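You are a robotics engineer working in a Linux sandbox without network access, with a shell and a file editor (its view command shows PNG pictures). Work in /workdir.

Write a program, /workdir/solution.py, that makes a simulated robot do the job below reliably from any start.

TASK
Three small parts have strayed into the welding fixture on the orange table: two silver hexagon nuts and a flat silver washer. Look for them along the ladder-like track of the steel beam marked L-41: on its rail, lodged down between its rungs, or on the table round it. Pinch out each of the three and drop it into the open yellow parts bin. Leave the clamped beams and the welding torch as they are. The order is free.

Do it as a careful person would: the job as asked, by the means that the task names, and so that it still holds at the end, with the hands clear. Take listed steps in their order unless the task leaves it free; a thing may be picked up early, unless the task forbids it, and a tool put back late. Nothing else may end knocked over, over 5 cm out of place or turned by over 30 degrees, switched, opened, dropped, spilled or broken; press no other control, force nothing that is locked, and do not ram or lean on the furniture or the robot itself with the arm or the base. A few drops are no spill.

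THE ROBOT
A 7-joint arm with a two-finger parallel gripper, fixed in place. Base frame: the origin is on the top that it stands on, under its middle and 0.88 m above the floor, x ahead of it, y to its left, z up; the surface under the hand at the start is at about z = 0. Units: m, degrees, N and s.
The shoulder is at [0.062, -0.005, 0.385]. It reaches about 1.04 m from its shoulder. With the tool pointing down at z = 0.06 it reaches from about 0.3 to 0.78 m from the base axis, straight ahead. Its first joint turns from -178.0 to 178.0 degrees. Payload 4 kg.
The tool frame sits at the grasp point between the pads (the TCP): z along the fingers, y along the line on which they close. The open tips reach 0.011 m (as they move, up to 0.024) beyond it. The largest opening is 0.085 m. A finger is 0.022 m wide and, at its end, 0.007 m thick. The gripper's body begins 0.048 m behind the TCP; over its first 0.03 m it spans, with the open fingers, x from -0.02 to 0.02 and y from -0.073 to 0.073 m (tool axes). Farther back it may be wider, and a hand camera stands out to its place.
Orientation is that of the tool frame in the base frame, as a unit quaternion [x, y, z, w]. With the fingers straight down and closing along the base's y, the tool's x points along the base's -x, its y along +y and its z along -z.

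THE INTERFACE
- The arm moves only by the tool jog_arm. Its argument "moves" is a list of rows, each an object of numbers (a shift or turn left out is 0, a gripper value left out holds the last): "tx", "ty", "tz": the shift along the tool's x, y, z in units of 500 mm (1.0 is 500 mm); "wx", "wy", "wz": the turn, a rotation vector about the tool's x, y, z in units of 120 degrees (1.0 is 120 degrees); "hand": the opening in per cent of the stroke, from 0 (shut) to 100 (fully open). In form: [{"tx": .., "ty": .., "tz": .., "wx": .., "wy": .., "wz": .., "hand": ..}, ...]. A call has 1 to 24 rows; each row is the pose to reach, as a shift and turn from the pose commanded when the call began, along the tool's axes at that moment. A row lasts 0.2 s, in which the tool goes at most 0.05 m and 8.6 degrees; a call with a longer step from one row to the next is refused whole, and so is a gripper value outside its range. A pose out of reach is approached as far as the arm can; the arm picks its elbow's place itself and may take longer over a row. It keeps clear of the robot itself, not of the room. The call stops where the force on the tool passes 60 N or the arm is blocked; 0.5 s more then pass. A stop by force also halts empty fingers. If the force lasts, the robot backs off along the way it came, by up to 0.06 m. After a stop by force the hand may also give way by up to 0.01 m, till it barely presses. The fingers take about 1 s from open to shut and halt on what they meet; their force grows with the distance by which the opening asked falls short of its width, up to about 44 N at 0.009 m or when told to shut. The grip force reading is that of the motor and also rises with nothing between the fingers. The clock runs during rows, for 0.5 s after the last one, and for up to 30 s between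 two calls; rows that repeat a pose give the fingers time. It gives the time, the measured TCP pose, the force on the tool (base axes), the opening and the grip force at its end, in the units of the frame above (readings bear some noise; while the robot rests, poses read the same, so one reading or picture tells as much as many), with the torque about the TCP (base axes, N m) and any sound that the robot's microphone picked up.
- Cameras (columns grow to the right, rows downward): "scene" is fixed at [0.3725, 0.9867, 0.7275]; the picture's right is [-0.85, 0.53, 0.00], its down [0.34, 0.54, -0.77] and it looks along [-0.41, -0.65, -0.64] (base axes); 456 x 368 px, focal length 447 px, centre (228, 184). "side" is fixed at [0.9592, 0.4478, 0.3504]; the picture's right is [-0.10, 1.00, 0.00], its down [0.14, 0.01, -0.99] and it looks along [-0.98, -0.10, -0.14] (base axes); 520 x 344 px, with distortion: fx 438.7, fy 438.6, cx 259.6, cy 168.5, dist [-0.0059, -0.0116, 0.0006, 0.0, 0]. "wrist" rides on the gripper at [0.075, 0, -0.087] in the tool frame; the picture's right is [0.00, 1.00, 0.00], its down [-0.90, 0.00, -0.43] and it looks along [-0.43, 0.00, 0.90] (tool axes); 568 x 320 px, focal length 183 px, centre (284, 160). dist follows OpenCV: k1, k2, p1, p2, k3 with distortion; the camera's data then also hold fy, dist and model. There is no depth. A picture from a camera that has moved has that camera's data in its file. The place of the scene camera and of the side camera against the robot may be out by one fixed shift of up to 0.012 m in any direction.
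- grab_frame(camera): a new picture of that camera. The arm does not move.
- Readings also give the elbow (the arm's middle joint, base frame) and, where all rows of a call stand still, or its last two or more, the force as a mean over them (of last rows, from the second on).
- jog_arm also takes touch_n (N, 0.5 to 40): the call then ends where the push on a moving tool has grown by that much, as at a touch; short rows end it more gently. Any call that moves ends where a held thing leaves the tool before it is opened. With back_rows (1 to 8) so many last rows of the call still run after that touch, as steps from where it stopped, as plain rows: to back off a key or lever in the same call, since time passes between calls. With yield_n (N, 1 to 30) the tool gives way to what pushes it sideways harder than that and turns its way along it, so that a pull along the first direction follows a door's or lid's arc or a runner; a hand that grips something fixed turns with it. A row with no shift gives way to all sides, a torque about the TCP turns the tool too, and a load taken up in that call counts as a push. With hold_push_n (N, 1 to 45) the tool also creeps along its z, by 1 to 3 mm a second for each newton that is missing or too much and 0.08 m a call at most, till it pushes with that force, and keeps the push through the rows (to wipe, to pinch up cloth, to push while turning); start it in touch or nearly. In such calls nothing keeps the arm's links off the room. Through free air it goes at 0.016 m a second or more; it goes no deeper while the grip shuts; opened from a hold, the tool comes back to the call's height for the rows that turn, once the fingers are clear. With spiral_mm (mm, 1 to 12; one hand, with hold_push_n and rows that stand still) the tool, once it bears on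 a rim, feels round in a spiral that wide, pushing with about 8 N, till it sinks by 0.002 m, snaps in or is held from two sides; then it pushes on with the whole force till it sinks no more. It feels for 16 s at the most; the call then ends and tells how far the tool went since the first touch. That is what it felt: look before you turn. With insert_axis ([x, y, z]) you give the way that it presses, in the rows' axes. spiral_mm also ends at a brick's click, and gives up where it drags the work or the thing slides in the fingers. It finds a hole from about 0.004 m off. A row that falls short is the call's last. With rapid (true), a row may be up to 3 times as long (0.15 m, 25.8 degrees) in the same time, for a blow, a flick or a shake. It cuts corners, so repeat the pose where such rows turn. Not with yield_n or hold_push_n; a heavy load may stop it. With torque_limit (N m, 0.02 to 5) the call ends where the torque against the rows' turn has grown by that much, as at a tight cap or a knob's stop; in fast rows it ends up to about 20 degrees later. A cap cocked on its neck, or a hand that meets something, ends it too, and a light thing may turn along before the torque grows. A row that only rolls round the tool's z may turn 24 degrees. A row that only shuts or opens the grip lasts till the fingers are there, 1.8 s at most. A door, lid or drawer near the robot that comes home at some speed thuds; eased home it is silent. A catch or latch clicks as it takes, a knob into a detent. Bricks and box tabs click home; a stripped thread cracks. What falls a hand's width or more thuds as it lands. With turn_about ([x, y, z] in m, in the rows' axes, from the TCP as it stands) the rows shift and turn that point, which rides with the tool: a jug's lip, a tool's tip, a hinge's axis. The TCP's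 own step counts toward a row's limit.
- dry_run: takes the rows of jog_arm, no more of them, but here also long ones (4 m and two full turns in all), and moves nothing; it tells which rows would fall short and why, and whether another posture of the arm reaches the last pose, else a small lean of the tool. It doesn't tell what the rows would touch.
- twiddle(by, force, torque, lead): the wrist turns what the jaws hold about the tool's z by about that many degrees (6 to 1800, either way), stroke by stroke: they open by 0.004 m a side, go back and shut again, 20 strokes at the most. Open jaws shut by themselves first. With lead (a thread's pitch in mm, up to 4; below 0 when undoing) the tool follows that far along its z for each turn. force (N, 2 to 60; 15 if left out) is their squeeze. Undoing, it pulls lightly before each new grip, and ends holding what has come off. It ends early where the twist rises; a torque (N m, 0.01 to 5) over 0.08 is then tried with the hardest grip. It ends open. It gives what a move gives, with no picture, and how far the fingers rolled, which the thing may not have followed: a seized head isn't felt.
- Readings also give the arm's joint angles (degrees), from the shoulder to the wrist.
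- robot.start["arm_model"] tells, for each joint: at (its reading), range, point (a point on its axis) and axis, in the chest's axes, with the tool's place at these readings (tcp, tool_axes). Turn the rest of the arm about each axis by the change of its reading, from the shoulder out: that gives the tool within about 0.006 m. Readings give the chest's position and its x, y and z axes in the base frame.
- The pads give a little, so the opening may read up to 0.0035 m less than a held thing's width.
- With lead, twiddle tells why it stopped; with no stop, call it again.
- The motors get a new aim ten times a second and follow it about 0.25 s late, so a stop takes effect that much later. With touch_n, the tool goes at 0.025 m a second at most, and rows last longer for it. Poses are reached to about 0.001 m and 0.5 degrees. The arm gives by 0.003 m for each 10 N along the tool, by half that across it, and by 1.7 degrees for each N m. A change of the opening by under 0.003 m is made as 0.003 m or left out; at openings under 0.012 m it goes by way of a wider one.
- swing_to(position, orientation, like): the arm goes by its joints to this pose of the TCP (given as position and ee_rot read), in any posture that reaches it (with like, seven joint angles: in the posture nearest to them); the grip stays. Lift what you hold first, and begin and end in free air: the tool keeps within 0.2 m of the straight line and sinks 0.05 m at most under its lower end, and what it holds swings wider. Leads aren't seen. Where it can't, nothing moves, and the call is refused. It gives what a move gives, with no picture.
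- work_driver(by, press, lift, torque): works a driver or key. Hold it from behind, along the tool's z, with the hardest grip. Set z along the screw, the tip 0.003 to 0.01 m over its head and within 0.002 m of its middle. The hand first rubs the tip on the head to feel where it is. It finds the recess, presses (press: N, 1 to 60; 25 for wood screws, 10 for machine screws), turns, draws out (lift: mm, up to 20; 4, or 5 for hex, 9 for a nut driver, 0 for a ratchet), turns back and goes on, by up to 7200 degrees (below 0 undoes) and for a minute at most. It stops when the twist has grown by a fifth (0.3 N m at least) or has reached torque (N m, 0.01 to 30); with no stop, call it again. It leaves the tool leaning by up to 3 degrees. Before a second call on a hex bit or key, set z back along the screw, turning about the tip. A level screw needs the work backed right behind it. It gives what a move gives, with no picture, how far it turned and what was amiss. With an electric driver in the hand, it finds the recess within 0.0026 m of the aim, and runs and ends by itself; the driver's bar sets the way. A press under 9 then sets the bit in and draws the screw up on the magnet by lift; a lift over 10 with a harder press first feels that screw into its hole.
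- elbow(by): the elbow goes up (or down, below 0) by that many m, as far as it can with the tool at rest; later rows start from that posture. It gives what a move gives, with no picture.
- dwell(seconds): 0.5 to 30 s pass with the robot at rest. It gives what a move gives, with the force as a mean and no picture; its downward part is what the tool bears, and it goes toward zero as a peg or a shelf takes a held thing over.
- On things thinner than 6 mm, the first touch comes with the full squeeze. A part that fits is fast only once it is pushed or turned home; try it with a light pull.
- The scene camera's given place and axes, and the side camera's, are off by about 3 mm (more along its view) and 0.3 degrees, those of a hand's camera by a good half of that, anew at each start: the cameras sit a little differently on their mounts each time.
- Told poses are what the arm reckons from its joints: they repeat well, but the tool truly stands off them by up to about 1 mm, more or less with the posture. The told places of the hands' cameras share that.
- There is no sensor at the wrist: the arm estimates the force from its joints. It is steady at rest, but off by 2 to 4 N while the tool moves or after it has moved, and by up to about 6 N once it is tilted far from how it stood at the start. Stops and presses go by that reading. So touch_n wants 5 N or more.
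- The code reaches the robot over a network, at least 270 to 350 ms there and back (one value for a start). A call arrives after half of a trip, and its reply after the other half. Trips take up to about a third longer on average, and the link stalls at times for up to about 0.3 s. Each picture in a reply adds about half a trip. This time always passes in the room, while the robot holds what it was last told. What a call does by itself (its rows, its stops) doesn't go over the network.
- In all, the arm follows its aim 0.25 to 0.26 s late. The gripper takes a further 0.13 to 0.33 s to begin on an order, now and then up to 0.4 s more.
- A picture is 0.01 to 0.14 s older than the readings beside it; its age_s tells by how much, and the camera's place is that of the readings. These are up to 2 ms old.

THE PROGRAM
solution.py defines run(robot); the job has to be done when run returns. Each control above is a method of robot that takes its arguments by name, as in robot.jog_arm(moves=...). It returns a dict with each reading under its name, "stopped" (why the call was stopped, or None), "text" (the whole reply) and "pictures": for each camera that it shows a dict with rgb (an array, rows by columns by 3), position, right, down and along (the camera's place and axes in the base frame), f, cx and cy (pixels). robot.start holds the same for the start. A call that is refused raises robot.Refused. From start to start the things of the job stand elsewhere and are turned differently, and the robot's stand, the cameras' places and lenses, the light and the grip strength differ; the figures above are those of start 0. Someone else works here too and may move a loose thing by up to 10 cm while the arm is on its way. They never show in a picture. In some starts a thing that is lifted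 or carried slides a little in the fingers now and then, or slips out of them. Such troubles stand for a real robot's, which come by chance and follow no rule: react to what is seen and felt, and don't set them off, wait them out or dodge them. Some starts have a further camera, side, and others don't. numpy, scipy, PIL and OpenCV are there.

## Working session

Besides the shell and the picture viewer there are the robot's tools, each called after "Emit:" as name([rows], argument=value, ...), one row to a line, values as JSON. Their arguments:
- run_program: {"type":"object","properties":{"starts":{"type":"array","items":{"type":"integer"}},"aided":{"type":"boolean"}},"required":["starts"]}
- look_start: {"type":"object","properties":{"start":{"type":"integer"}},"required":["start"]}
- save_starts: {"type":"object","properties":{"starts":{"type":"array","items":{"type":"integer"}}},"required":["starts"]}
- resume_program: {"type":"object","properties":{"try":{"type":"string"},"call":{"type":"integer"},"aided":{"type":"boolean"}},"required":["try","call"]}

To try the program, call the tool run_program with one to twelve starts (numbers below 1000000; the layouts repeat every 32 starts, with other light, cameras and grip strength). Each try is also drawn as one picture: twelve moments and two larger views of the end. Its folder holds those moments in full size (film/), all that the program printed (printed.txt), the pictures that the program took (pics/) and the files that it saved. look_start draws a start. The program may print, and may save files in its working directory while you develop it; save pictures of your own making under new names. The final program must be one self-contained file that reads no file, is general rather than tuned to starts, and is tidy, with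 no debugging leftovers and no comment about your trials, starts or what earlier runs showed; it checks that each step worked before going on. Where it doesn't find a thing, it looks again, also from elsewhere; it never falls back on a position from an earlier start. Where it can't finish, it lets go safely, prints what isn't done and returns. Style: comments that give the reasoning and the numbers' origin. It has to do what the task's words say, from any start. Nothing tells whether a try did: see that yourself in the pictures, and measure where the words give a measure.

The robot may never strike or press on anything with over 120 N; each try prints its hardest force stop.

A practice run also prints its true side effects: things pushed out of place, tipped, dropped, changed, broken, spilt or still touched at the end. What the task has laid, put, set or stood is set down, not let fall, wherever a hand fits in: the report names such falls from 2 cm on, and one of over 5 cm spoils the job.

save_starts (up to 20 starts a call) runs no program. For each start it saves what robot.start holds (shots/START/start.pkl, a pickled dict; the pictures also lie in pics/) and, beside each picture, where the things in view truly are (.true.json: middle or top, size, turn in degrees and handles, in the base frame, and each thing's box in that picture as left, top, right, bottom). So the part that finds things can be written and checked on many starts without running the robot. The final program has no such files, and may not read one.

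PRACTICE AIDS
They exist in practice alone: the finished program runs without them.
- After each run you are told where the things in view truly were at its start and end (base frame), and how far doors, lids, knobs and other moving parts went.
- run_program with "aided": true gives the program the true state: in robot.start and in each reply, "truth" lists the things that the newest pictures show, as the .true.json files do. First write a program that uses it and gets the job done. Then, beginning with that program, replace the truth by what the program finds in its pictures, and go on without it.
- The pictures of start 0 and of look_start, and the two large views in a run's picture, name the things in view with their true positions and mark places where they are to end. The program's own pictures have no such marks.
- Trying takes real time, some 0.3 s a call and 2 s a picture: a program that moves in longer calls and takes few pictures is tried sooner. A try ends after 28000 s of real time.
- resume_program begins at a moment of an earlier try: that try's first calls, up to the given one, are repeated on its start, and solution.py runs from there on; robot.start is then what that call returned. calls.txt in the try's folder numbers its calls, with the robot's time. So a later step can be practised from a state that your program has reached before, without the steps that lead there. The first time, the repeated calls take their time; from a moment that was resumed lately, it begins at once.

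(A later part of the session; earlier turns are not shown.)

```bash
cd /workdir; cat src/p2_arm.py src/p3_plan.py
```

```text
# ---------------------------------------------------------------------------------------------
# The arm.
# ---------------------------------------------------------------------------------------------

DOWN = np.array([0.0, 0.0, -1.0])
SHOULDER = np.array([0.06, 0.0, 0.385])     # on the first joint's axis
WRIST_TO_TCP = 0.31
WRIST_RANGE = (0.246, 0.725)                # from the shoulder, with the elbow folded and stretched
ROLL_RANGE = 135                            # of the last joint's 175; a leaning elbow uses up the rest
MAST = np.array([-0.045, 0.17, 0.0])        # stands on the robot's own plate
CAMERA = np.array([0.075, 0.0, -0.087])     # in the tool frame
STROKE = 0.085
TRAVEL = BIN_TOP + 0.05                     # TCP height at which the tips clear all near the beam


def polar(point):
    """Distance and bearing from the first joint's axis."""
    x, y = point[0] - SHOULDER[0], point[1] - SHOULDER[1]
    return float(np.hypot(x, y)), float(np.degrees(np.arctan2(y, x)))


def cartesian(radius, bearing, z):
    return at_height(SHOULDER + radius * heading(bearing), z)


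def tip_reach(opening):
    """How far the tips stand beyond the TCP: they swing on 57.5 mm links, 11 mm out when open."""
    return np.sqrt(0.0575 ** 2 - (0.037 - (STROKE - opening) / 2) ** 2) - 0.033


@dataclass
class Pose:
    position: np.ndarray
    yaw: float        # where the tool's x, the camera's side, points
    lean: np.ndarray = field(default_factory=lambda: np.zeros(3))   # level; the fingers' slant

    @property
    def axes(self):
        upright = np.column_stack([heading(self.yaw), heading(self.yaw - 90), DOWN])
        return Rotation.from_rotvec(np.radians(np.cross(DOWN, self.lean))).as_matrix() @ upright

    @property
    def roll(self):
        """About what the last joint reads in this pose."""
        return wrap(self.yaw - polar(self.position)[1])

    def at(self, z):
        return replace(self, position=at_height(self.position, z))

    def shifted(self, by):
        return replace(self, position=self.position + by)

    def reachable(self, margin=0.0):
        wrist = np.linalg.norm(self.position - WRIST_TO_TCP * self.axes[:, 2] - SHOULDER)
        off_mast = level_distance(self.position, MAST) > 0.17 and polar(self.position)[1] < polar(MAST)[1] - 12
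        in_range = WRIST_RANGE[0] + margin <= wrist <= WRIST_RANGE[1] - margin
        return off_mast and in_range and abs(self.roll) <= ROLL_RANGE


def viewpoint(camera, yaw):
    """A pose with the camera at that point, leaning or turning only as the reach asks; None if there is none."""
    outward = heading(polar(camera)[1])
    choices = [(slant, turn) for slant in range(-20, 41, 2) for turn in (0, -30, 30, -60, 60, 180)]
    for slant, turn in sorted(choices, key=lambda choice: abs(choice[0]) + abs(choice[1]) / 6):
        pose = Pose(camera, yaw + turn, slant * outward)
        pose = pose.shifted(-pose.axes @ CAMERA)
        # What lies under the camera is 16 degrees from the picture's top and 29 from the fingers.
        if pose.reachable(0.01) and -6 < pose.lean @ heading(pose.yaw) < 22:
            return pose
    return None


def way_between(start, roll, goal, step):
    """Poses from start to goal round the first joint, turning the way that keeps the last one off its stops."""
    (radius, bearing), (goal_radius, goal_bearing) = polar(start.position), polar(goal.position)
    turn = goal_bearing - bearing + goal.roll - roll
    change = np.array([goal_radius - radius, goal_bearing - bearing, goal.position[2] - start.position[2]])
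    length = np.linalg.norm(change * [1, np.radians(max(radius, goal_radius)), 1])
    count = int(max(length / step, (abs(turn) + np.linalg.norm(goal.lean - start.lean)) / 8)) + 1
    return [Pose(cartesian(*([radius, bearing, start.position[2]] + share * change)),
                 start.yaw + share * turn, start.lean + share * (goal.lean - start.lean))
            for share in np.arange(1, count + 1) / count]


class Slipped(Exception):
    """The held part has left the fingers."""


class Arm:
    def __init__(self, robot):
        self.robot = robot
        self.reading = robot.start
        self.camera_shift = np.zeros(3)     # of the wrist camera from its told place, in the tool frame

    @property
    def pose(self):
        axes = Rotation.from_quat(self.reading['ee_rot']).as_matrix()
        slant = np.degrees(np.arccos(np.clip(axes[:, 2] @ DOWN, -1, 1)))
        lean = slant * heading(np.degrees(np.arctan2(axes[1, 2], axes[0, 2])))
        side = Rotation.from_rotvec(np.radians(np.cross(lean, DOWN))).apply(axes[:, 0])
        return Pose(np.array(self.reading['position']), np.degrees(np.arctan2(side[1], side[0])), lean)

    @property
    def opening(self):
        return self.reading['grip_width']

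    def move(self, goal, step=0.04, via=None, **options):
        """Go to the pose, without a halt at a pose on the way. False if a touch or a blow ended the move."""
        for _ in range(8):
            start = self.pose
            last_joint = self.reading['joint angles'][-1]
            roll = last_joint + wrap(start.roll - last_joint)
            poses = (way_between(start, roll, goal, step) if via is None else
                     way_between(start, roll, via, step) + way_between(via, via.roll, goal, step))
            via = None
            rows = []
            for pose in poses[:24]:
                shift = start.axes.T @ (pose.position - start.position) / 0.5
                spin = np.degrees(Rotation.from_matrix(start.axes.T @ pose.axes).as_rotvec()) / 120
                rows.append(dict(zip(('tx', 'ty', 'tz', 'wx', 'wy', 'wz'), map(float, [*shift, *spin]))))
                if np.linalg.norm(spin) > 1.3:      # a rotation vector flips at half a turn
                    break
            self.reading = self.robot.jog_arm(moves=rows, **options)
            if 'left the tool' in (self.reading['stopped'] or ''):
                raise Slipped
            if self.reading['stopped']:
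                return False
            if len(rows) == len(poses):
                break
        return True

    def travel(self, goal, step=0.04):
        """Straight up, across over everything, and straight down."""
        up = self.pose.at(TRAVEL) if self.pose.position[2] < TRAVEL - 0.015 else None
        if goal.position[2] >= TRAVEL - 0.015:
            return self.move(goal, step, via=up)
        return self.move(goal.at(TRAVEL), step, via=up) and self.move(goal, step)

    def stands_at(self, goal):
        turn = Rotation.from_matrix(self.pose.axes.T @ goal.axes).magnitude()
        return np.linalg.norm(self.pose.position - goal.position) < 0.004 and turn < np.radians(1.5)

    def grip(self, opening):
        self.reading = self.robot.jog_arm(moves=[{'hand': float(100 * opening / STROKE)}])

    def grip_force(self):
        """The mean of three readings, since a single one is off by up to 1 N."""
        readings = [self.reading] + [self.robot.dwell(seconds=0.5) for _ in range(2)]
        return np.mean([reading['grasp_force'] for reading in readings])

    def look(self):
        return View(self.robot.grab_frame(camera='wrist')['pictures']['wrist'], self.pose.axes, self.camera_shift)

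    def look_from(self, camera, yaw):
        """A view from that point, or None if the hand can't be brought there."""
        pose = viewpoint(camera, yaw)
        if pose is None:
            return None
        self.travel(pose)
        return self.look()


# ---------------------------------------------------------------------------------------------
# Room for the hand. It always comes straight down and every obstacle counts as solid down to
# the table, so a pose that is clear has a clear way to it.
# ---------------------------------------------------------------------------------------------

@dataclass
class Block:
    centre: np.ndarray
    angle: float
    length: float     # at that angle
    width: float
    top: float

    def distance(self, points):
        offset = points - self.centre
        gaps = np.array([abs(offset @ heading(self.angle)) - self.length / 2,
                         abs(offset @ heading(self.angle + 90)) - self.width / 2, points[..., 2] - self.top])
        return np.linalg.norm(np.maximum(gaps, 0), axis=0) + np.minimum(gaps.max(axis=0), 0)


ROBOT_PLATE = Block(np.array([0.0, 0.08, 0.0]), 0, 0.245, 0.28, 0.11)
RIM_OPENING = 0.03      # of the jaws, to come down on both sides of the bin's thin wall


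def beam_blocks(beam, rungs):
    return ([Block(beam.place(-(GAP + RAIL) / 2, 0), beam.angle, RAIL, 4.0, BEAM_TOP),
             Block(beam.place((GAP + STRIP) / 2, 0), beam.angle, STRIP, 4.0, BEAM_TOP)]
            + [Block(beam.place(0, along), beam.angle, GAP, RUNG, BEAM_TOP) for along in rungs])


def bin_block(parts_bin, top):
    return Block(parts_bin.centre, parts_bin.angle, BIN_LENGTH, BIN_WIDTH, top)


def bin_walls(parts_bin):
    wall, ledge = 0.006, 0.02     # a ledge runs along the inside of the back wall
    back, left = heading(parts_bin.angle), heading(parts_bin.angle + 90)
    return [Block(parts_bin.centre + offset, parts_bin.angle, length, width, top)
            for offset, length, width, top in (
                (left * (BIN_WIDTH - wall) / 2, BIN_LENGTH, wall, BIN_TOP),
                (-left * (BIN_WIDTH - wall) / 2, BIN_LENGTH, wall, BIN_TOP),
                (back * (BIN_LENGTH - ledge) / 2, ledge, BIN_WIDTH, BIN_TOP),
                (-back * (BIN_LENGTH - wall) / 2, wall, BIN_WIDTH, BIN_FRONT_TOP))]


def hand_points(opening):
    """Points all over the hand, in the tool frame, so close together that no wall fits between them."""
    # The fingers' outline: how far each stands out beyond its pad, by the height over the tips.
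    heights = np.r_[0, 0.007, np.arange(0.012, 0.11, 0.006)]
    beyond = np.interp(heights, (0, 0.007, 0.036, 0.045, 0.069, 0.096), (0.007, 0.0135, 0.0135, 0.031, 0.04, 0.053))
    thickness = np.interp(heights, (0.007, 0.036), (0.011, 0.014))
    points = [(x, y, height) for height, out, half in zip(heights, opening / 2 + beyond, thickness)
              for x in (-half, 0, half) for y in np.linspace(-out, out, int(out / 0.005) + 2)]
    # The inner knuckles, the box behind them, the camera and the body.
    points += [(x, y, height) for x in (-0.0195, 0.0195) for y in span(0.03, 0.01) for height in (0.062, 0.085)]
    points += [(x, y, 0.11) for x in np.linspace(-0.057, 0.1, 24) for y in span(0.022, 0.011)]
    points += [(*(0.046 * heading(angle)[:2]), 0.13) for angle in range(0, 360, 10)]
    return np.array(points) * [1, 1, -1] + [0, 0, tip_reach(opening)]


def tips_at(point, yaw, lean, opening):
    """The pose with the middle of the tips over the point and their lowest corner at its height."""
    pose = Pose(point, yaw, lean)
    axes = pose.axes
    lowest = abs(axes[2, 0]) * 0.011 + abs(axes[2, 1]) * (opening / 2 + 0.007)
    return pose.shifted(-tip_reach(opening) * axes[:, 2] - lowest * DOWN)


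def clearance(pose, hand, blocks):
    points = pose.position + hand @ pose.axes.T
    return min((block.distance(points).min() for block in blocks), default=1.0)


def in_reach(pose, margin=0.0):
    return pose.reachable(margin) and pose.at(TRAVEL).reachable(margin)


def best_pose(options, opening, blocks, least, enough):
    """Of (cost, point, yaw, lean) the cheapest pose with at least that much room round the hand.

    Each millimetre of room short of enough costs 1 more.
    """
    hand = hand_points(opening)
    best_cost, best = np.inf, None
    for cost, point, yaw, lean in sorted(options, key=lambda option: option[0]):
        if cost >= best_cost:
            break
        pose = tips_at(point, yaw, lean, opening)
        room = clearance(pose, hand, blocks)
        cost += 1000 * max(enough - room, 0)
        if room >= least and cost < best_cost and in_reach(pose):
            best_cost, best = cost, pose
    return best


def options_round(point, beam, plays, slants, tilts, failed_yaws):
    """Ways to set the tips on a point, for best_pose.

    The 22 mm pads may be 6 mm off the middle along their width, and one of plays (mm) off it along
    the jaws' line. Slants tip that line, tilts turn the hand about it.
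    """
    options = []
    for turn in (*range(0, 360, 15), -5, 5, 175, 185):
        yaw = beam.angle + turn
        x, y = heading(yaw), heading(yaw - 90)
        # Closing along the beam keeps both tips on the rail, and the camera on the strip's side
        # sees best into the gap.
        cost = 2 * abs(np.sin(np.radians(turn))) + abs(wrap(turn)) / 180
        cost += sum(3 for failed in failed_yaws if failed is not None and abs(wrap(yaw - failed)) < 20)
        options += [(cost + 0.06 * dx ** 2 + 0.5 * abs(dy) + 0.4 * abs(slant) + 0.2 * abs(tilt),
                     point + (dx * x + dy * y) / 1000, yaw, slant * y + tilt * x)
                    for dx in span(6, 3) for dy in plays for slant in slants for tilt in tilts]
    return options


def plan_grasp(part, beam, blocks, failed_yaws):
    """A pose with the open tips round the part, on what it lies on; None if the hand has no room."""
    # The washer is so thin that only level tips catch it. A nut still has half its height in both
    # pads at a slant of 10 degrees, or at a tilt of 20.
    slants, tilts = ((0,), (0,)) if part.kind is WASHER else (span(10, 5), (-20, *span(10, 5), 20))
    options = options_round(at_height(part.top, part.floor), beam, span(2, 2), slants, tilts, failed_yaws)
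    return best_pose(options, part.kind.opening, blocks, least=0.0015, enough=0.005)


def plan_drag(part, beam, blocks, failed_yaws):
    """How to draw a cornered part into the open: (pose with the shut tips on it, way), or None."""
    # The shut fingers widen by 30 degrees a side, so a slant of 35 lets their tips reach any wall.
    # Only their lower edge, 6 mm from their middle, presses straight down, so it must be on the part.
    pose = None
    for off_middle in (0, 3, 6):
        options = [option for slant in span(35, 7)
                   for option in options_round(part.top, beam, [(6 - off_middle) * np.sign(slant)], [slant],
                                               span(15, 5), failed_yaws)]
        pose = pose or best_pose(options, 0, blocks, least=0.0005, enough=0.003)
    if pose is None:
        return None
    shut_hand, open_hand = hand_points(0), hand_points(part.kind.opening)

    def gain(way):
        grasps = [tips_at(at_height(part.top + way, part.floor), beam.angle + turn, np.zeros(3), part.kind.opening)
                  for turn in range(0, 360, 15)]
        room = max((clearance(grasp, open_hand, blocks) for grasp in grasps if in_reach(grasp, 0.01)), default=-1.0)
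        return min(room, 0.008) + 0.05 * min((block.distance(part.top + way) for block in blocks), default=0.0)

    turns = (90, -90) if part.floor > BEAM_TOP / 2 else range(0, 360, 15)     # never off the rail
    ways = [length * heading(beam.angle + turn) for length in (0.02, 0.035, 0.05) for turn in turns]
    ways = [way for way in ways if in_reach(pose.shifted(way))
            and all(clearance(pose.shifted(share * way), shut_hand, blocks) > 0 for share in (0.25, 0.5, 0.75, 1))]
    return (pose, max(ways, key=gain)) if ways else None


def plan_rim_grasp(parts_bin, way):
    """A pose with the open tips astride a long wall, from which the bin can be slid that way; or None."""
    outward = heading(polar(parts_bin.centre)[1])
    spots = grid(at_height(parts_bin.centre, BIN_TOP - 0.02), parts_bin.angle, np.array([0, 0.04, -0.04]),
                 np.array([-1, 1]) * (BIN_WIDTH / 2 - 0.002)).reshape(-1, 3)
    poses = (tips_at(spot, parts_bin.angle + turn, slant * outward, RIM_OPENING)
             for slant in (0, 3, 6, 9) for spot in spots for turn in (0, 180))
    return next((pose for pose in poses if in_reach(pose) and in_reach(pose.shifted(way))), None)


def plan_bin_slide(part, parts_bin, beam):
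    """The way to slide the bin off a part that lies against it, or None if that wouldn't help."""
    outline = bin_block(parts_bin, BIN_TOP)
    now = outline.distance(part.top)
    base = grid(parts_bin.centre, parts_bin.angle, span(BIN_LENGTH / 2, 0.0025), span(BIN_WIDTH / 2, 0.0025))

    def allowed(way):
        on_table = beam.coordinates(parts_bin.centre + way)[0] > 0.035 - TABLE_EDGE
        free = all(block.distance(base + way).min() > 0.005 for block in [*beam_blocks(beam, []), ROBOT_PLATE])
        return on_table and free and plan_rim_grasp(parts_bin, way) is not None

    # 32 mm gives the hand room, and is well short of the 50 mm that count as out of place.
    ways = [0.032 * heading(angle) for angle in range(0, 360, 15)] if now < 0.04 else []
    ways = [way for way in ways if outline.distance(part.top - way) > now + 0.012 and allowed(way)]
    return max(ways, key=lambda way: outline.distance(part.top - way), default=None)


def plan_release(parts_bin, opening, contents, yaw):
    """A pose inside the bin, low enough that nothing bounces out, and off the parts already there."""
    outward = heading(polar(parts_bin.centre)[1])
    spots = grid(parts_bin.centre, parts_bin.angle, span(0.06, 0.02), span(0.036, 0.018)).reshape(-1, 3)
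    options = []
    for spot in spots:
        cost = 50 * level_distance(spot, parts_bin.centre)
        cost += sum(400 * max(0.036 - level_distance(spot, other), 0) for other in contents)
        # The jaws go along the bin's length, where the knuckles have room. With the tips 36 mm up
        # they pass over a nut that stands on another.
        options += [(cost + 0.1 * slant + 300 * height + abs(wrap(turned - yaw)) / 180,
                     at_height(spot, BIN_FLOOR + height), turned, slant * outward)
                    for turned in (parts_bin.angle + 90, parts_bin.angle - 90)
                    for slant in range(0, 41, 4) for height in (0.036, 0.048, 0.08, BIN_TOP)]
    return best_pose(options, opening, bin_walls(parts_bin), least=0.012, enough=0.024)
```

```bash
cd /workdir; cat src/p4_job.py; cat src/dev_tail.py; cat src/x_wall.py; cat sm.py lg.sh
```

```text
# ---------------------------------------------------------------------------------------------
# The job.
# ---------------------------------------------------------------------------------------------

# Least scores that count as found. From above, the bin scores over 0.6 and the beam over 0.33,
# and nothing else comes near. With the hand over the bin, half of its outline is hidden.
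BIN_SEEN, BIN_HALF_SEEN, BEAM_SEEN = 0.55, 0.3, 0.28
OVERVIEW, OVER_BIN, SURVEY, CLOSE = 0.50, 0.37, 0.33, 0.27      # heights of the camera
TRIES, SURVEYS, GOES = 6, 4, 36     # at a part that stays in one place; of the fixture; in all


class Job:
    def __init__(self, robot):
        self.arm = Arm(robot)
        self.bin = self.beam = None
        self.ladder_views = []    # of the first survey
        self.calibrated = False   # whether the wrist camera's shift has been measured
        self.astray = False       # whether a nut may have tumbled onto its side
        self.leads = []           # places at which to look for a part, in turn
        self.failures = []        # (place, the hand's yaw there or None) of the goes that fetched nothing
        self.taken_from = None    # the grasp of the part in the hand
        self.slid = np.zeros(3)   # how far the hand has slid the bin
        self.contents = []        # places of the parts seen in the bin
        self.delivered = 0        # parts let go in the bin, or seen to have fallen into it

    # -- Finding ------------------------------------------------------------------------------

    def overviews(self, spot, turns):
        """Views of a spot from high up, each with the arm turned that far from it."""
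        radius, bearing = polar(spot)
        for turn in turns:
            aim = min(bearing + turn, 100)      # beyond that the arm nears its mast
            view = self.arm.look_from(cartesian(np.clip(radius, 0.45, 0.6), aim, OVERVIEW), aim - 90)
            if view is not None:
                yield view

    def find_fixture(self):
        """Find the bin, and the beam beside it. The start's pictures only tell which way to look first."""
        pictures, tool_axes = self.arm.robot.start['pictures'], self.arm.pose.axes
        hints = [yellowest_spot(View(pictures[name], tool_axes if name == 'wrist' else None))
                 for name in ('scene', 'side', 'wrist') if name in pictures]
        for spot in hints + [cartesian(0.65, bearing, 0) for bearing in (90, 45, 0, -45)]:
            for bin_view in self.overviews(spot, (-10, 8, -28)):
                found = fit_bin([bin_view], spot, 0.3, range(0, 360, 4))
                if found.score > BIN_SEEN:
                    self.bin = found
                    beam_view = self.find_beam()
                    if beam_view is not None and self.look_into_bin([bin_view, beam_view]):
                        return True
        return False

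    def find_beam(self):
        """Find beam L-41, which runs past the bin; the other lies over 0.5 m from it. The view of it, or None."""
        for view in self.overviews(self.bin.centre, (-28, -18, -40, 0, 25)):
            found = fit_beam([view], self.bin.centre, np.arange(0, 360, 1.5), 0.38, 0.6, 0.002)
            if found.score > BEAM_SEEN:
                self.beam = found
                return view
        return None

    def look_into_bin(self, earlier=None):
        """Find the bin anew from above, wherever it has been pushed, and see what lies in it.

        One view can mistake the low front for the back; with earlier ones from elsewhere it can't.
        """
        for height in (OVER_BIN, OVERVIEW, OVER_BIN):
            # The bin's length goes along the picture's, with the camera on the hand's far side.
            outward = polar(self.bin.centre)[1]
            yaw = min((self.bin.angle + 90, self.bin.angle - 90), key=lambda yaw: abs(wrap(yaw - outward)))
            view = self.arm.look_from(at_height(self.bin.centre, height) + 0.02 * heading(yaw), yaw)
            if view is None:
                continue
            angles = self.bin.angle + span(30, 3)
            found = fit_bin([view], self.bin.centre, 0.2, np.r_[angles, angles + 180] if earlier else angles)
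            if found.score > BIN_SEEN:
                moved = level_distance(found.centre, self.bin.centre)
                self.bin = found
                if earlier:
                    both = fit_bin([view] + earlier, found.centre, 0.04, np.r_[angles, angles + 180])
                    self.bin = fit_bin([view], found.centre, 0.04, both.angle + span(6, 1.5))
                if moved < 0.04:        # else the walls hid part of the floor
                    self.contents = parts_in_bin(view, self.bin)
                    return True
        return False

    def refine_beam(self, views, length):
        _, along = self.beam.coordinates(np.mean([view.origin for view in views], axis=0))
        found = fit_beam(views, self.beam.place(0, along), self.beam.angle + span(1.5, 0.25), 0.012, length, 0.0005)
        if found.score > BEAM_SEEN:
            self.beam = found

    def sightings(self, view, within):
        """The parts in a view that lie round this beam and outside the bin, each once."""
        outline = bin_block(self.bin, BIN_TOP)
        candidates = spot_parts(view, (NUT, WASHER), within)
        if self.astray:
            candidates += spot_parts(view, (TUMBLED,), within)
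        found = []
        for part in candidates:
            across, _ = self.beam.coordinates(view.slide(part.top, BEAM_TOP))
            over_beam = -GAP / 2 - RAIL < across < GAP / 2 + STRIP
            over_rail = -GAP / 2 - RAIL + 0.005 < across < -GAP / 2 - 0.005
            # No nut is carried beyond the strip, and there the pushers' bolts look like tumbled ones.
            limit = GAP / 2 if part.kind is TUMBLED else 0.2
            if ((over_beam if part.floor > BEAM_TOP / 2 else not over_rail) and -0.45 < across < limit
                    and outline.distance(view.slide(part.top, BIN_FLOOR)) > 0
                    and all(level_distance(view.slide(part.top, other.top[2]), other.top) > 0.015 for other in found)):
                found.append(part)
        return found

    def add_lead(self, place):
        if all(level_distance(place, lead) > 0.025 for lead in self.leads):
            self.leads.append(place)

    def survey(self):
        """Look along the ladder, and if that shows too few parts, along the table on both sides."""
        for across in (0.0, -0.12, -0.25, 0.13):
            _, nearest = self.beam.coordinates(SHOULDER)
            way = np.sign(self.beam.coordinates(self.bin.centre)[1] - nearest)
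            # Over the stretch that the arm reaches, and so close together that no rung hides a part from all.
            places = [self.beam.place(across, nearest + way * along, SURVEY) for along in np.arange(0.67, 0.2, -0.15)]
            views = [view for view in (self.arm.look_from(place, self.beam.angle) for place in places) if view]
            if views and not self.ladder_views:
                self.ladder_views = views
                self.refine_beam(views, 0.7)
            for view in views:
                for part in self.sightings(view, 0.2):
                    self.add_lead(part.top)
            if len(self.leads) >= len(WANTED) - len(self.contents):
                break
        # Clear the top of the beam first, so that the hand never reaches down past a loose part.
        self.leads.sort(key=lambda lead: (-round(lead[2] / BEAM_TOP), level_distance(lead, self.arm.pose.position)))

    def home_in(self, lead):
        """Bring the camera over the part next to a lead: (view, part), or None. Other parts become leads."""
        found = None
        for _ in range(3):
            view = self.arm.look_from(at_height(lead, CLOSE), self.beam.angle)
            seen = self.sightings(view, 0.16) if view else []
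            if not seen:
                break
            nearest = min(seen, key=lambda part: level_distance(part.top, lead))
            found = view, nearest
            for part in seen:
                if part is not nearest:
                    self.add_lead(part.top)
            if level_distance(nearest.top, lead) < 0.03:
                break
            lead = nearest.top
        return found

    def inspect(self, lead):
        """Look closely at the part next to a lead: (part, the obstacles round it), or None."""
        found = self.home_in(lead)
        if found is None:
            return None
        view, first = found
        # Two more views from along the beam, where the rails hide nothing, give the height. Until
        # the camera's true place on the hand is known, one more is taken with the hand turned round.
        above = at_height(first.top, CLOSE)
        views = [view] + [self.arm.look_from(above + way * 0.045 * heading(self.beam.angle + 90), self.beam.angle)
                          for way in (-1, 1)]
        turned = None
        if not self.calibrated:
            turned = self.arm.look_from(above, polar(above)[1] - np.copysign(95, self.arm.pose.roll))
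        views = [view for view in views + [turned] if view]
        measured = measure(views, first.top, (TUMBLED,) if first.kind is TUMBLED else (NUT, WASHER))
        if measured is None:
            return None
        part, shift, used = measured
        self.leads = [lead for lead in self.leads if level_distance(lead, part.top) > 0.025]

        # Parts lie on the table, on the beam or on the fixture's low plates. The first two levels
        # are known, and what the measured height is off by is the camera's shift along the tool.
        rise = min((part.floor - level for level in (0.0, BEAM_TOP)), key=abs)
        rise = rise if abs(rise) < (0.003 if self.calibrated and part.kind is not TUMBLED else 0.008) else 0.0
        part.top[2] -= rise
        if turned in used and len(used) > 2:
            self.calibrated = True
            self.arm.camera_shift += [*shift, rise]
            self.refine_beam(self.ladder_views, 0.7)

        rungs = []
        if abs(self.beam.coordinates(part.top)[0]) < GAP / 2 and part.floor < BEAM_TOP - 0.01:
            self.refine_beam(views, 0.3)
            rungs = find_rungs(views, self.beam, self.beam.coordinates(part.top)[1])
        blocks = [*beam_blocks(self.beam, rungs), *bin_walls(self.bin), bin_block(self.bin, BIN_FRONT_TOP), ROBOT_PLATE]
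        return part, [block for block in blocks if block.top > part.floor + 0.008]

    # -- Handling -----------------------------------------------------------------------------

    def feel_down(self, pose, depth):
        """Lower the hand till it touches: how far over the pose that was, or None if not by that depth under it."""
        z = pose.position[2]
        if self.arm.move(pose.at(z + 0.006), touch_n=8) and self.arm.move(pose.at(z - depth), step=0.001, touch_n=5):
            return None
        return self.arm.pose.position[2] - z

    def pinch_washer(self):
        """A firm squeeze pops the thin washer out from the tips' ends, so aim for 1 to 7 N."""
        asked = 2 * WASHER.outer - 0.0007       # the pads give about that much
        for _ in range(8):
            self.arm.grip(asked)
            force = self.arm.grip_force()
            if 1 < force < 7:
                return True
            asked += 0.0002 if force >= 7 else -0.0002
            if asked < 2 * WASHER.outer - 0.0016:
                break
            self.arm.grip(2 * WASHER.outer + 0.004)     # the jaws ignore changes under 3 mm
        return False

    def holds_nut(self):
        return NUT.height - 0.003 < self.arm.opening < 2 * NUT.outer + 0.003

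    def pinch(self, kind):
        if kind is WASHER:
            return self.pinch_washer()
        self.arm.grip(0)
        return self.holds_nut()

    def pick(self, part, grasp, trust):
        """Pinch the part; without it, raise the hand. With trust, go on even if the last look doesn't show it."""
        self.arm.grip(part.kind.opening)
        # From 0.09 m up the part shows over the fingers, and the camera sees into the gap.
        hover = grasp.at(max(part.top[2] + 0.09, BEAM_TOP + 0.055))
        if not self.approach(hover):
            print(f"The hand didn't get over the {part.kind.name}.")
            return False
        score, top = fit_part(self.arm.look(), part.kind, part.top, 0.006)
        if score > part.kind.contrast / 2 and level_distance(top, part.top) < 0.004:
            closing = heading(grasp.yaw - 90)
            grasp = grasp.shifted(closing * (closing @ (top - part.top)))
        elif not trust:
            print(f'The {part.kind.name} no longer shows where it was.')
            return False
        over = self.feel_down(grasp, 0.005)
        if over is None:        # the tips have passed by a narrow support, which they must not grip
            self.arm.move(grasp.shifted(-0.001 * DOWN))
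        if over is not None and over > max(part.kind.height - 0.003, 0.005):
            print(f'The hand met something on its way down to the {part.kind.name}.')
        elif self.pinch(part.kind):
            self.taken_from = grasp
            return True
        else:
            print(f'The jaws found no {part.kind.name}.')
        self.let_go(part.kind.opening)
        return False

    def approach(self, hover):
        """Come to a pose under the height of travel; the last stretch by touch, for the bin may have been moved."""
        return (self.arm.travel(hover.at(TRAVEL)) and self.arm.move(hover, touch_n=8)
                and self.arm.stands_at(hover))

    def drag(self, pose, way):
        """Press the shut tips on a part and draw it along: the pads hold better than the table does."""
        self.arm.grip(0)
        over = self.feel_down(pose, 0.007) if self.approach(pose.at(BEAM_TOP + 0.055)) else None
        if over is not None and over < 0.005:
            pressed = pose.at(self.arm.pose.position[2] - 0.002)      # the arm gives 3 mm for 10 N
            self.arm.move(pressed)
            self.arm.move(pressed.shifted(way), step=0.004, touch_n=20)
        self.arm.move(self.arm.pose.at(TRAVEL))

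    def slide_bin(self, way):
        """Pinch the bin by a wall, so that it neither tips nor turns, slide it, and see where it then stands."""
        pose = plan_rim_grasp(self.bin, way)
        self.arm.grip(RIM_OPENING)
        if pose is not None and self.approach(pose):
            self.arm.grip(0)
            with suppress(Slipped):
                self.arm.move(pose.shifted(way), step=0.004, touch_n=15)
            self.slid += at_height(self.arm.pose.position - pose.position, 0)
        self.let_go(RIM_OPENING)
        self.look_into_bin()

    @property
    def bin_is_aside(self):
        return np.linalg.norm(self.slid) > 0.008

    def bin_has_stayed(self):
        """Whether the bin, which is loose, stands where it did, as seen from just over it.

        The hand hides one of its ends from there, so its place along its length is less sure.
        """
        found = fit_bin([self.arm.look()], self.bin.centre, 0.13, self.bin.angle + span(21, 3))
        shift = found.centre - self.bin.centre
        return (found.score > BIN_HALF_SEEN and abs(found.angle - self.bin.angle) < 7
                and abs(shift @ heading(self.bin.angle)) < 0.025 and abs(shift @ heading(self.bin.angle + 90)) < 0.012)

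    def deliver(self, part):
        """Take the held part into the bin and let it go. False if the hand found no way in."""
        confirmed = False
        for _ in range(5):
            release = plan_release(self.bin, part.kind.opening, self.contents, self.arm.pose.yaw)
            if release is None:
                return False
            # Go straight to the bin, and turn the hand only there, where a fall does no harm.
            unturned = replace(release.at(TRAVEL), yaw=self.arm.pose.yaw)
            if unturned.reachable():
                self.arm.travel(unturned)
            # Look before the tips pass the rim, and again once they are just under it.
            inside = release.at(max(release.position[2], BIN_TOP + 0.01))
            if (self.arm.travel(release.at(TRAVEL)) and (confirmed or self.bin_has_stayed())
                    and self.arm.move(inside, touch_n=6) and (confirmed or self.bin_has_stayed())
                    and self.arm.move(release, touch_n=6)):
                if part.kind is not WASHER and not self.holds_nut():
                    raise Slipped
                self.let_go(part.kind.opening)
                return True
            # A full view that shows the bin unmoved counts for more than the half hidden ones.
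            before = self.bin.centre
            confirmed = self.look_into_bin() and level_distance(before, self.bin.centre) < 0.012
        return False

    def let_go(self, opening):
        self.arm.grip(opening)
        self.taken_from = None
        self.arm.move(self.arm.pose.at(TRAVEL))

    def put_back(self):
        """Set the held part down where it came from."""
        self.arm.travel(self.taken_from.at(TRAVEL))
        self.arm.move(self.taken_from.shifted(-0.001 * DOWN), touch_n=6)
        self.let_go(self.arm.opening + 0.008)

    def note_failure(self, part, yaw, earlier):
        """Look for the part again: at once at first, later only after the others."""
        self.astray = True
        self.failures.append((part.top, yaw))
        self.leads.insert(0 if earlier < 2 else len(self.leads), part.top)

    def make_room(self, part, blocks, failed):
        """Slide the bin off a cornered part, or else draw the part into the open. False if neither can be done."""
        way = None if self.bin_is_aside else plan_bin_slide(part, self.bin, self.beam)
        if way is not None:
            print(f'Sliding the bin off the {part.kind.name}.')
            self.slide_bin(way)
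            self.note_failure(part, None, len(failed))
            return True
        drag = plan_drag(part, self.beam, blocks, failed)
        if drag is not None:
            print(f'Drawing the {part.kind.name} into the open.')
            self.drag(*drag)
            self.note_failure(part, drag[0].yaw, len(failed))
        return drag is not None

    def fetch(self, lead):
        """One go at the part next to a lead. Whatever goes wrong leaves a new lead."""
        found = self.inspect(lead)
        if found is None:
            return
        part, blocks = found
        failed = [yaw for place, yaw in self.failures if level_distance(place, part.top) < 0.004]
        if len(failed) >= TRIES:
            return
        grasp = plan_grasp(part, self.beam, blocks, failed[1:])
        # After three vain grasps something unseen is in the way, so then too it needs more room.
        if (grasp is None or len(failed) == 3) and self.make_room(part, blocks, failed):
            return
        if grasp is None:
            print(f'The hand has no room at the {part.kind.name}.')
        elif self.pick(part, grasp, trust=bool(failed)):
            self.carry(part)
        else:
            self.note_failure(part, grasp.yaw, len(failed))

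    def carry(self, part):
        """Bring the held part to the bin, and see whether the bin then holds one more."""
        count, place, released = len(self.contents), part.top, False
        try:
            released = self.deliver(part)
            if not released:
                print(f'Found no way into the bin with the {part.kind.name}.')
                self.put_back()
        except Slipped:
            print(f'The {part.kind.name} slipped out of the fingers.')
            self.taken_from, place = None, self.arm.pose.position
        self.look_into_bin()
        arrived = len(self.contents) > count
        if released or arrived:
            self.delivered += 1
        if not arrived:
            self.astray = True
            self.leads.insert(0, place)

    def work(self):
        if not self.find_fixture():
            print('Found no beam beside the bin.' if self.bin else 'Found no yellow bin.')
            return
        surveys = 0
        for _ in range(GOES):
            if self.leads:
                self.fetch(self.leads.pop(0))
            elif len(self.contents) >= len(WANTED) or surveys == SURVEYS:
                break
            else:
                if surveys:
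                    self.astray = True
                    self.look_into_bin()
                self.survey()
                # Parts that touch in the bin show as one. If all were let go there, this survey is the last.
                surveys = SURVEYS if self.delivered >= len(WANTED) else surveys + 1
        if self.bin_is_aside:
            self.look_into_bin()
            self.slide_bin(-self.slid)

    def withdraw(self):
        """After a refused call: leave nothing in the hand, and the hand clear of everything."""
        try:
            if self.taken_from is not None:
                self.put_back()
            elif self.arm.pose.position[2] < TRAVEL:
                self.arm.move(self.arm.pose.at(TRAVEL))
        except (Slipped, self.arm.robot.Refused):
            print("The hand couldn't be cleared.")


def run(robot):
    job = Job(robot)
    try:
        job.work()
    except robot.Refused as refusal:
        print(f'The robot refused a call: {refusal}')
        job.withdraw()
    if len(job.contents) >= len(WANTED):
        print('Done: both nuts and the washer lie in the bin.')
    elif job.delivered >= len(WANTED):
        print(f'All three parts were put into the bin, where only {len(job.contents)} can be told apart.')
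    else:
        print(f'Not done: only {max(job.delivered, len(job.contents))} of the three parts are known to be in the bin.')


# ---- development logging only ----
import pickle as _pk, time as _tm, traceback as _tb, sys as _sys
_F = open('log.txt', 'w'); _REC = []
def _L(*a): print(*a, file=_F, flush=True)
def _r(x, n=4):
    if isinstance(x, np.ndarray): return np.round(x, n).tolist()
    if isinstance(x, (float, np.floating)): return round(float(x), n)
    if isinstance(x, (list, tuple)): return [_r(v, n) for v in x]
    if isinstance(x, Kind): return x.name
    if isinstance(x, (View, Block)): return '.'
    if hasattr(x, '__dataclass_fields__'): return {k: _r(getattr(x, k), n) for k in x.__dataclass_fields__}
    return x
class _Proxy:
    def __init__(s, r): s.r = r; s.start = r.start; s.Refused = r.Refused; s.n = 0; s.last = r.start; s.truth = {}
    def jog_arm(s, **k):
        o = s.r.jog_arm(**k); s.n += 1; s.last = o
        _L('   jog', s.n, len(k['moves']), {a: b for a, b in k.items() if a != 'moves'}, round(k['moves'][0]['hand'] * .85, 1) if 'hand' in k['moves'][0] else '', 't', o['time'], o['position'], 'F', o['force'], o['grip_width'], o['grasp_force'], [round(j) for j in o['joint angles']], (o['stopped'] or '')[-60:], [l for l in o['text'].split('\n') if 'hear' in l] or '')
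        return o
    def grab_frame(s, **k):
        o = s.r.grab_frame(**k); s.n += 1
        _REC.append((_sys._getframe(2).f_code.co_name + '/' + _sys._getframe(3).f_code.co_name, {a: b for a, b in s.last.items() if a != 'pictures'}, o))
        _L('   pic', s.n, '#%d' % (len(_REC) - 1), [(t['name'][:3], t['centre'], t.get('tilt')) for t in o.get('truth', []) if t['name'] in ('nut', 'washer', 'parts bin')])
        return o
    def dwell(s, **k):
        o = s.r.dwell(**k); s.n += 1; _L('   dwell', s.n, o['grip_width'], o['grasp_force']); return o
    def __getattr__(s, n): return getattr(s.r, n)
def _wrap(f, name):
    def g(*a, **k):
        t = _tm.time(); o = f(*a, **k); _L(name, _r(o), '%.1fs' % (_tm.time() - t)); return o
    return g
for _n in 'fit_bin fit_beam find_rungs measure parts_in_bin plan_grasp plan_release plan_drag plan_bin_slide'.split():
    if _n in globals(): globals()[_n] = _wrap(globals()[_n], _n)
for _n in 'sightings feel_down pick deliver drag'.split(): setattr(Job, _n, _wrap(getattr(Job, _n), _n))
_run = run
def run(robot):
    try: _run(_Proxy(robot))
    except Exception: _L(_tb.format_exc()); print(_tb.format_exc()[-600:])
    finally: _pk.dump(_REC, open('rec.pkl', 'wb'))

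_deliver = Job.deliver
def _wall_drop(self, part):
    if not hasattr(self, 'drops'): self.drops = 0; self.rng = np.random.default_rng(int(abs(self.bin.centre[1])*1e5) + SEED)
    if part.kind is WASHER or self.drops >= DROPS: return _deliver(self, part)
    self.drops += 1
    B = self.bin; blocks = [*beam_blocks(self.beam, []), *bin_walls(B), bin_block(B, BIN_FRONT_TOP), ROBOT_PLATE]
    outline = bin_block(B, BIN_TOP); src = self.arm.pose.position
    for _ in range(20000):
        p = at_height(B.centre + self.rng.uniform(-0.16, 0.16, 3), 0.004)
        d = outline.distance(p)
        toward = (p - B.centre)[:2] @ (src - B.centre)[:2] / level_distance(p, B.centre) / level_distance(src, B.centre)
        if not (0.012 < d < 0.022 and toward > 0.5 and blocks[0].distance(p) > 0.015): continue
        opts = [(300*h + 0.1*abs(t) + 0.1*abs(s), at_height(p, h), yaw, t*heading(yaw) + s*heading(yaw-90)) for h in (0.02, 0.035, 0.05, 0.08, 0.13)
                for yaw in B.angle + np.arange(0, 360, 90) for t in (-25, -12, 0, 12, 25) for s in (-14, 0, 14)]
        pose = best_pose(opts, 0.024, blocks, 0.003, 0.004)
        if pose: break
    self.arm.travel(pose.at(TRAVEL)); self.arm.move(pose, touch_n=8); self.let_go(0.024)
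    _L('WALLDROP', _r(p), _r(pose))
    raise Slipped
Job.deliver = _wall_drop
import sys,glob,re
for d in sorted(glob.glob(f'runs/{sys.argv[1]}_*'),key=lambda d:int(d.split('start')[1])):
    L=open(d+'/log.txt').read().split('\n'); out=[]
    for l in L:
        m=re.search(r"'score': ([-\d.]+)",l)
        if l.startswith('fit_bin'): out.append('B%02.0f'%(100*float(m[1])))
        if l.startswith('fit_beam'): out.append('b%02.0f'%(100*float(m[1])))
        if l.startswith('find_rungs'): out.append(l.split(' ',1)[1].rsplit(' ',1)[0])
        if l.startswith('measure'): out.append('M'+(m[1].split('.')[0] if m else 'None'))
        if l.startswith('parts_in_bin'): out.append('n%d'%(l.count('[')-1))
        if l.startswith('plan_grasp') and "'lean': [0.0, 0.0, 0.0]" not in l: out.append('LEAN' if 'lean' in l else 'NOPLAN')
        if 'left the tool' in l or 'thud' in l: out.append('LOST')
        if 'Traceback' in l: out.append('CRASH')
    print(d.split('start')[1],' '.join(out))
#!/bin/bash
# lg.sh run start from to : log without plain jogs; truth only where it changes
python3 - "$@" <<'P'
import sys,re
a=sys.argv; out=[]; last=None; lastb=None
for l in open(f'runs/{a[1]}_start{a[2]}/log.txt').read().split('\n'):
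    if re.match(r'   jog \d+ \d+ \{\}  t .*\]  $',l): continue
    if l.startswith('   pic'):
        t=l.split(' ',6)[6]
        if t==last: continue
        last=t
    if l.startswith(('fit_beam','fit_bin','plan_release','feel_down')) and 'v' not in a[5:]: continue
    if l.startswith('   jog'):
        l=re.sub(r' \[[-\d, ]+\] (?!F)',' ',l); l=re.sub(r'ose now lies on the row.*','TOUCH',l); l=re.sub(r'; the commanded.*one','',l)
    l=re.sub(r"'(position|kind|score|centre|top)': ","",l).replace("'","").replace(', ',' ')
    l=re.sub(r'(\d\d\.\d)\d+',r'\1',l); l=re.sub(r' \d+\.\ds$','',l)
    out.append(l.strip())
print('\n'.join(f'{i} {l[:230]}' for i,l in enumerate(out) if int(a[3])<=i<=int(a[4])))
P
```

```bash
cd /workdir; for s in 2 10 17 28 3 4 9 15 24 31; do echo "== $s"; grep -n -B4 "left the tool" runs/025_start$s/log.txt | cut -c1-220; done | head -120
```

```text
== 2
160-feel_down 0.0001 4.6s
161-   jog 112 1 {} 0.0 t 223.2 [-0.0419, 0.6651, 0.0269] F [1.2, 1.0, 2.4] 0.0163 25.2 [112, 80, 17, 37, 2, 70, -109]  
162-pick True 11.4s
163-plan_release {'position': [0.0365, 0.8149, 0.0704], 'yaw': 397.0, 'lean': [-1.0333, 19.9733, 0.0]} 0.1s
164:   jog 113 9 {}  t 225.3 [-0.0352, 0.6775, 0.1744] F [2.1, -1.2, 0.4] 0.0 19.8 [110, 68, 17, 36, 3, 79, -104] ng left the tool; the commanded pose is now the measured one 
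--
252-fit_bin {'centre': [0.0234, 0.7884, 0.0], 'angle': 307.0, 'score': 0.4239} 0.1s
253-   jog 177 2 {'touch_n': 6}  t 353.1 [0.0383, 0.816, 0.1336] F [-1.1, -0.2, 2.0] 0.0187 24.6 [92, 74, 3, 30, -4, 56, -53]  
254-   pic 178 #53 [('nut', [-0.038, 0.729, 0.004], 180), ('par', [0.02, 0.785, 0.063], 0), ('nut', [0.038, 0.823, 0.115], 20), ('was', [0.004, 0.777, 0.005], 0)]
255-fit_bin {'centre': [0.0194, 0.7854, 0.0], 'angle': 307.0, 'score': 0.3308} 0.1s
256:   jog 179 2 {'touch_n': 6}  t 355.4 [0.0385, 0.8162, 0.109] F [-0.4, -0.4, 1.7] 0.0 19.7 [92, 76, 3, 30, -4, 54, -52] ng left the tool; the commanded pose is now the measured one ['heard: thud']
== 10
138-fit_bin {'centre': [0.6076, 0.0369, 0.0], 'angle': 6.5, 'score': 0.5486} 0.1s
139-   jog 95 1 {'touch_n': 6}  t 162.0 [0.5683, 0.0319, 0.1354] F [0.1, 0.2, -1.0] 0.016 41.8 [4, 46, 0, 93, 0, 42, -86]  
140-   pic 96 #30 [('nut', [0.35, -0.235, 0.004], 0), ('par', [0.609, 0.037, 0.063], 0), ('nut', [0.568, 0.032, 0.111], 21), ('was', [0.608, 0.035, 0.005], 0)]
141-fit_bin {'centre': [0.6076, 0.0369, 0.0], 'angle': 6.5, 'score': 0.4021} 0.1s
142:   jog 97 2 {'touch_n': 6}  t 166.5 [0.5683, 0.032, 0.0636] F [-0.5, -1.6, -1.2] 0.0 27.2 [4, 53, 1, 94, -1, 33, -86] ng left the tool; the commanded pose is now the measured one 
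--
164-feel_down -0.0003 3.3s
165-   jog 112 1 {} 0.0 t 193.2 [0.3478, -0.2349, 0.0254] F [-0.9, -1.0, -1.0] 0.0188 41.6 [-45, 52, -4, 125, -9, 0, -38]  
166-pick True 7.7s
167-plan_release {'position': [0.5656, 0.0528, 0.0639], 'yaw': -83.5, 'lean': [0.0, 0.0, 0.0]} 0.0s
168:   jog 113 15 {}  t 194.9 [0.3572, -0.2288, 0.1752] F [-0.7, -2.7, -0.2] 0.0 34.0 [-39, 28, 2, 123, -9, 26, -42] ng left the tool; the commanded pose is now the measured one 
--
216-feel_down -0.0002 4.3s
217-   jog 144 1 {} 0.0 t 255.0 [0.3216, -0.2455, 0.0255] F [0.1, -0.9, -0.4] 0.0164 41.9 [-36, 52, 6, 119, -7, 13, -43]  
218-pick True 10.4s
219-plan_release {'position': [0.5656, 0.0528, 0.0639], 'yaw': -83.5, 'lean': [0.0, 0.0, 0.0]} 0.0s
220:   jog 145 16 {}  t 256.8 [0.3261, -0.2426, 0.1738] F [-0.1, -2.1, -1.2] 0.0 33.9 [-32, 30, 11, 118, -4, 36, -45] ng left the tool; the commanded pose is now the measured one 
== 17
169-   jog 116 1 {} 0.0 t 233.1 [0.0888, 0.5656, 0.0264] F [-0.2, -1.2, 1.0] 0.0163 21.6 [99, 58, 10, 100, 26, 6, -60]  
170-pick True 11.8s
171-plan_release {'position': [0.0225, 0.7534, 0.0668], 'yaw': 375.5, 'lean': [-0.2995, 7.9944, 0.0]} 0.0s
172-   jog 117 10 {}  t 236.3 [0.0229, 0.7537, 0.1737] F [0.6, -0.7, 0.6] 0.0163 21.5 [91, 72, -12, 26, 12, 75, -36]  
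173:   jog 118 6 {}  t 238.2 [0.0224, 0.7533, 0.1745] F [-0.6, 0.0, -0.6] 0.0 18.1 [92, 72, -7, 25, 7, 76, -71] ng left the tool; the commanded pose is now the measured one ['heard: thud']
== 28
190-fit_bin {'centre': [0.0231, 0.7926, 0.0], 'angle': 90.5, 'score': 0.5668} 0.1s
191-   jog 135 2 {'touch_n': 6}  t 261.1 [0.0232, 0.7889, 0.1354] F [0.5, -2.0, 0.4] 0.0188 40.0 [94, 72, 6, 34, -7, 59, -90]  
192-   pic 136 #37 [('nut', [0.021, 0.795, 0.115], 12), ('par', [0.022, 0.793, 0.063], 0), ('nut', [0.165, 0.685, 0.004], 180), ('was', [0.022, 0.753, 0.005], 0)]
193-fit_bin {'centre': [0.0231, 0.7926, 0.0], 'angle': 90.5, 'score': 0.532} 0.1s
194:   jog 137 2 {'touch_n': 6}  t 264.5 [0.0232, 0.7884, 0.0843] F [1.0, -1.9, -0.2] 0.0 30.6 [94, 76, 6, 34, -7, 54, -90] ng left the tool; the commanded pose is now the measured one 
== 3
== 4
== 9
== 15
== 24
== 31
```

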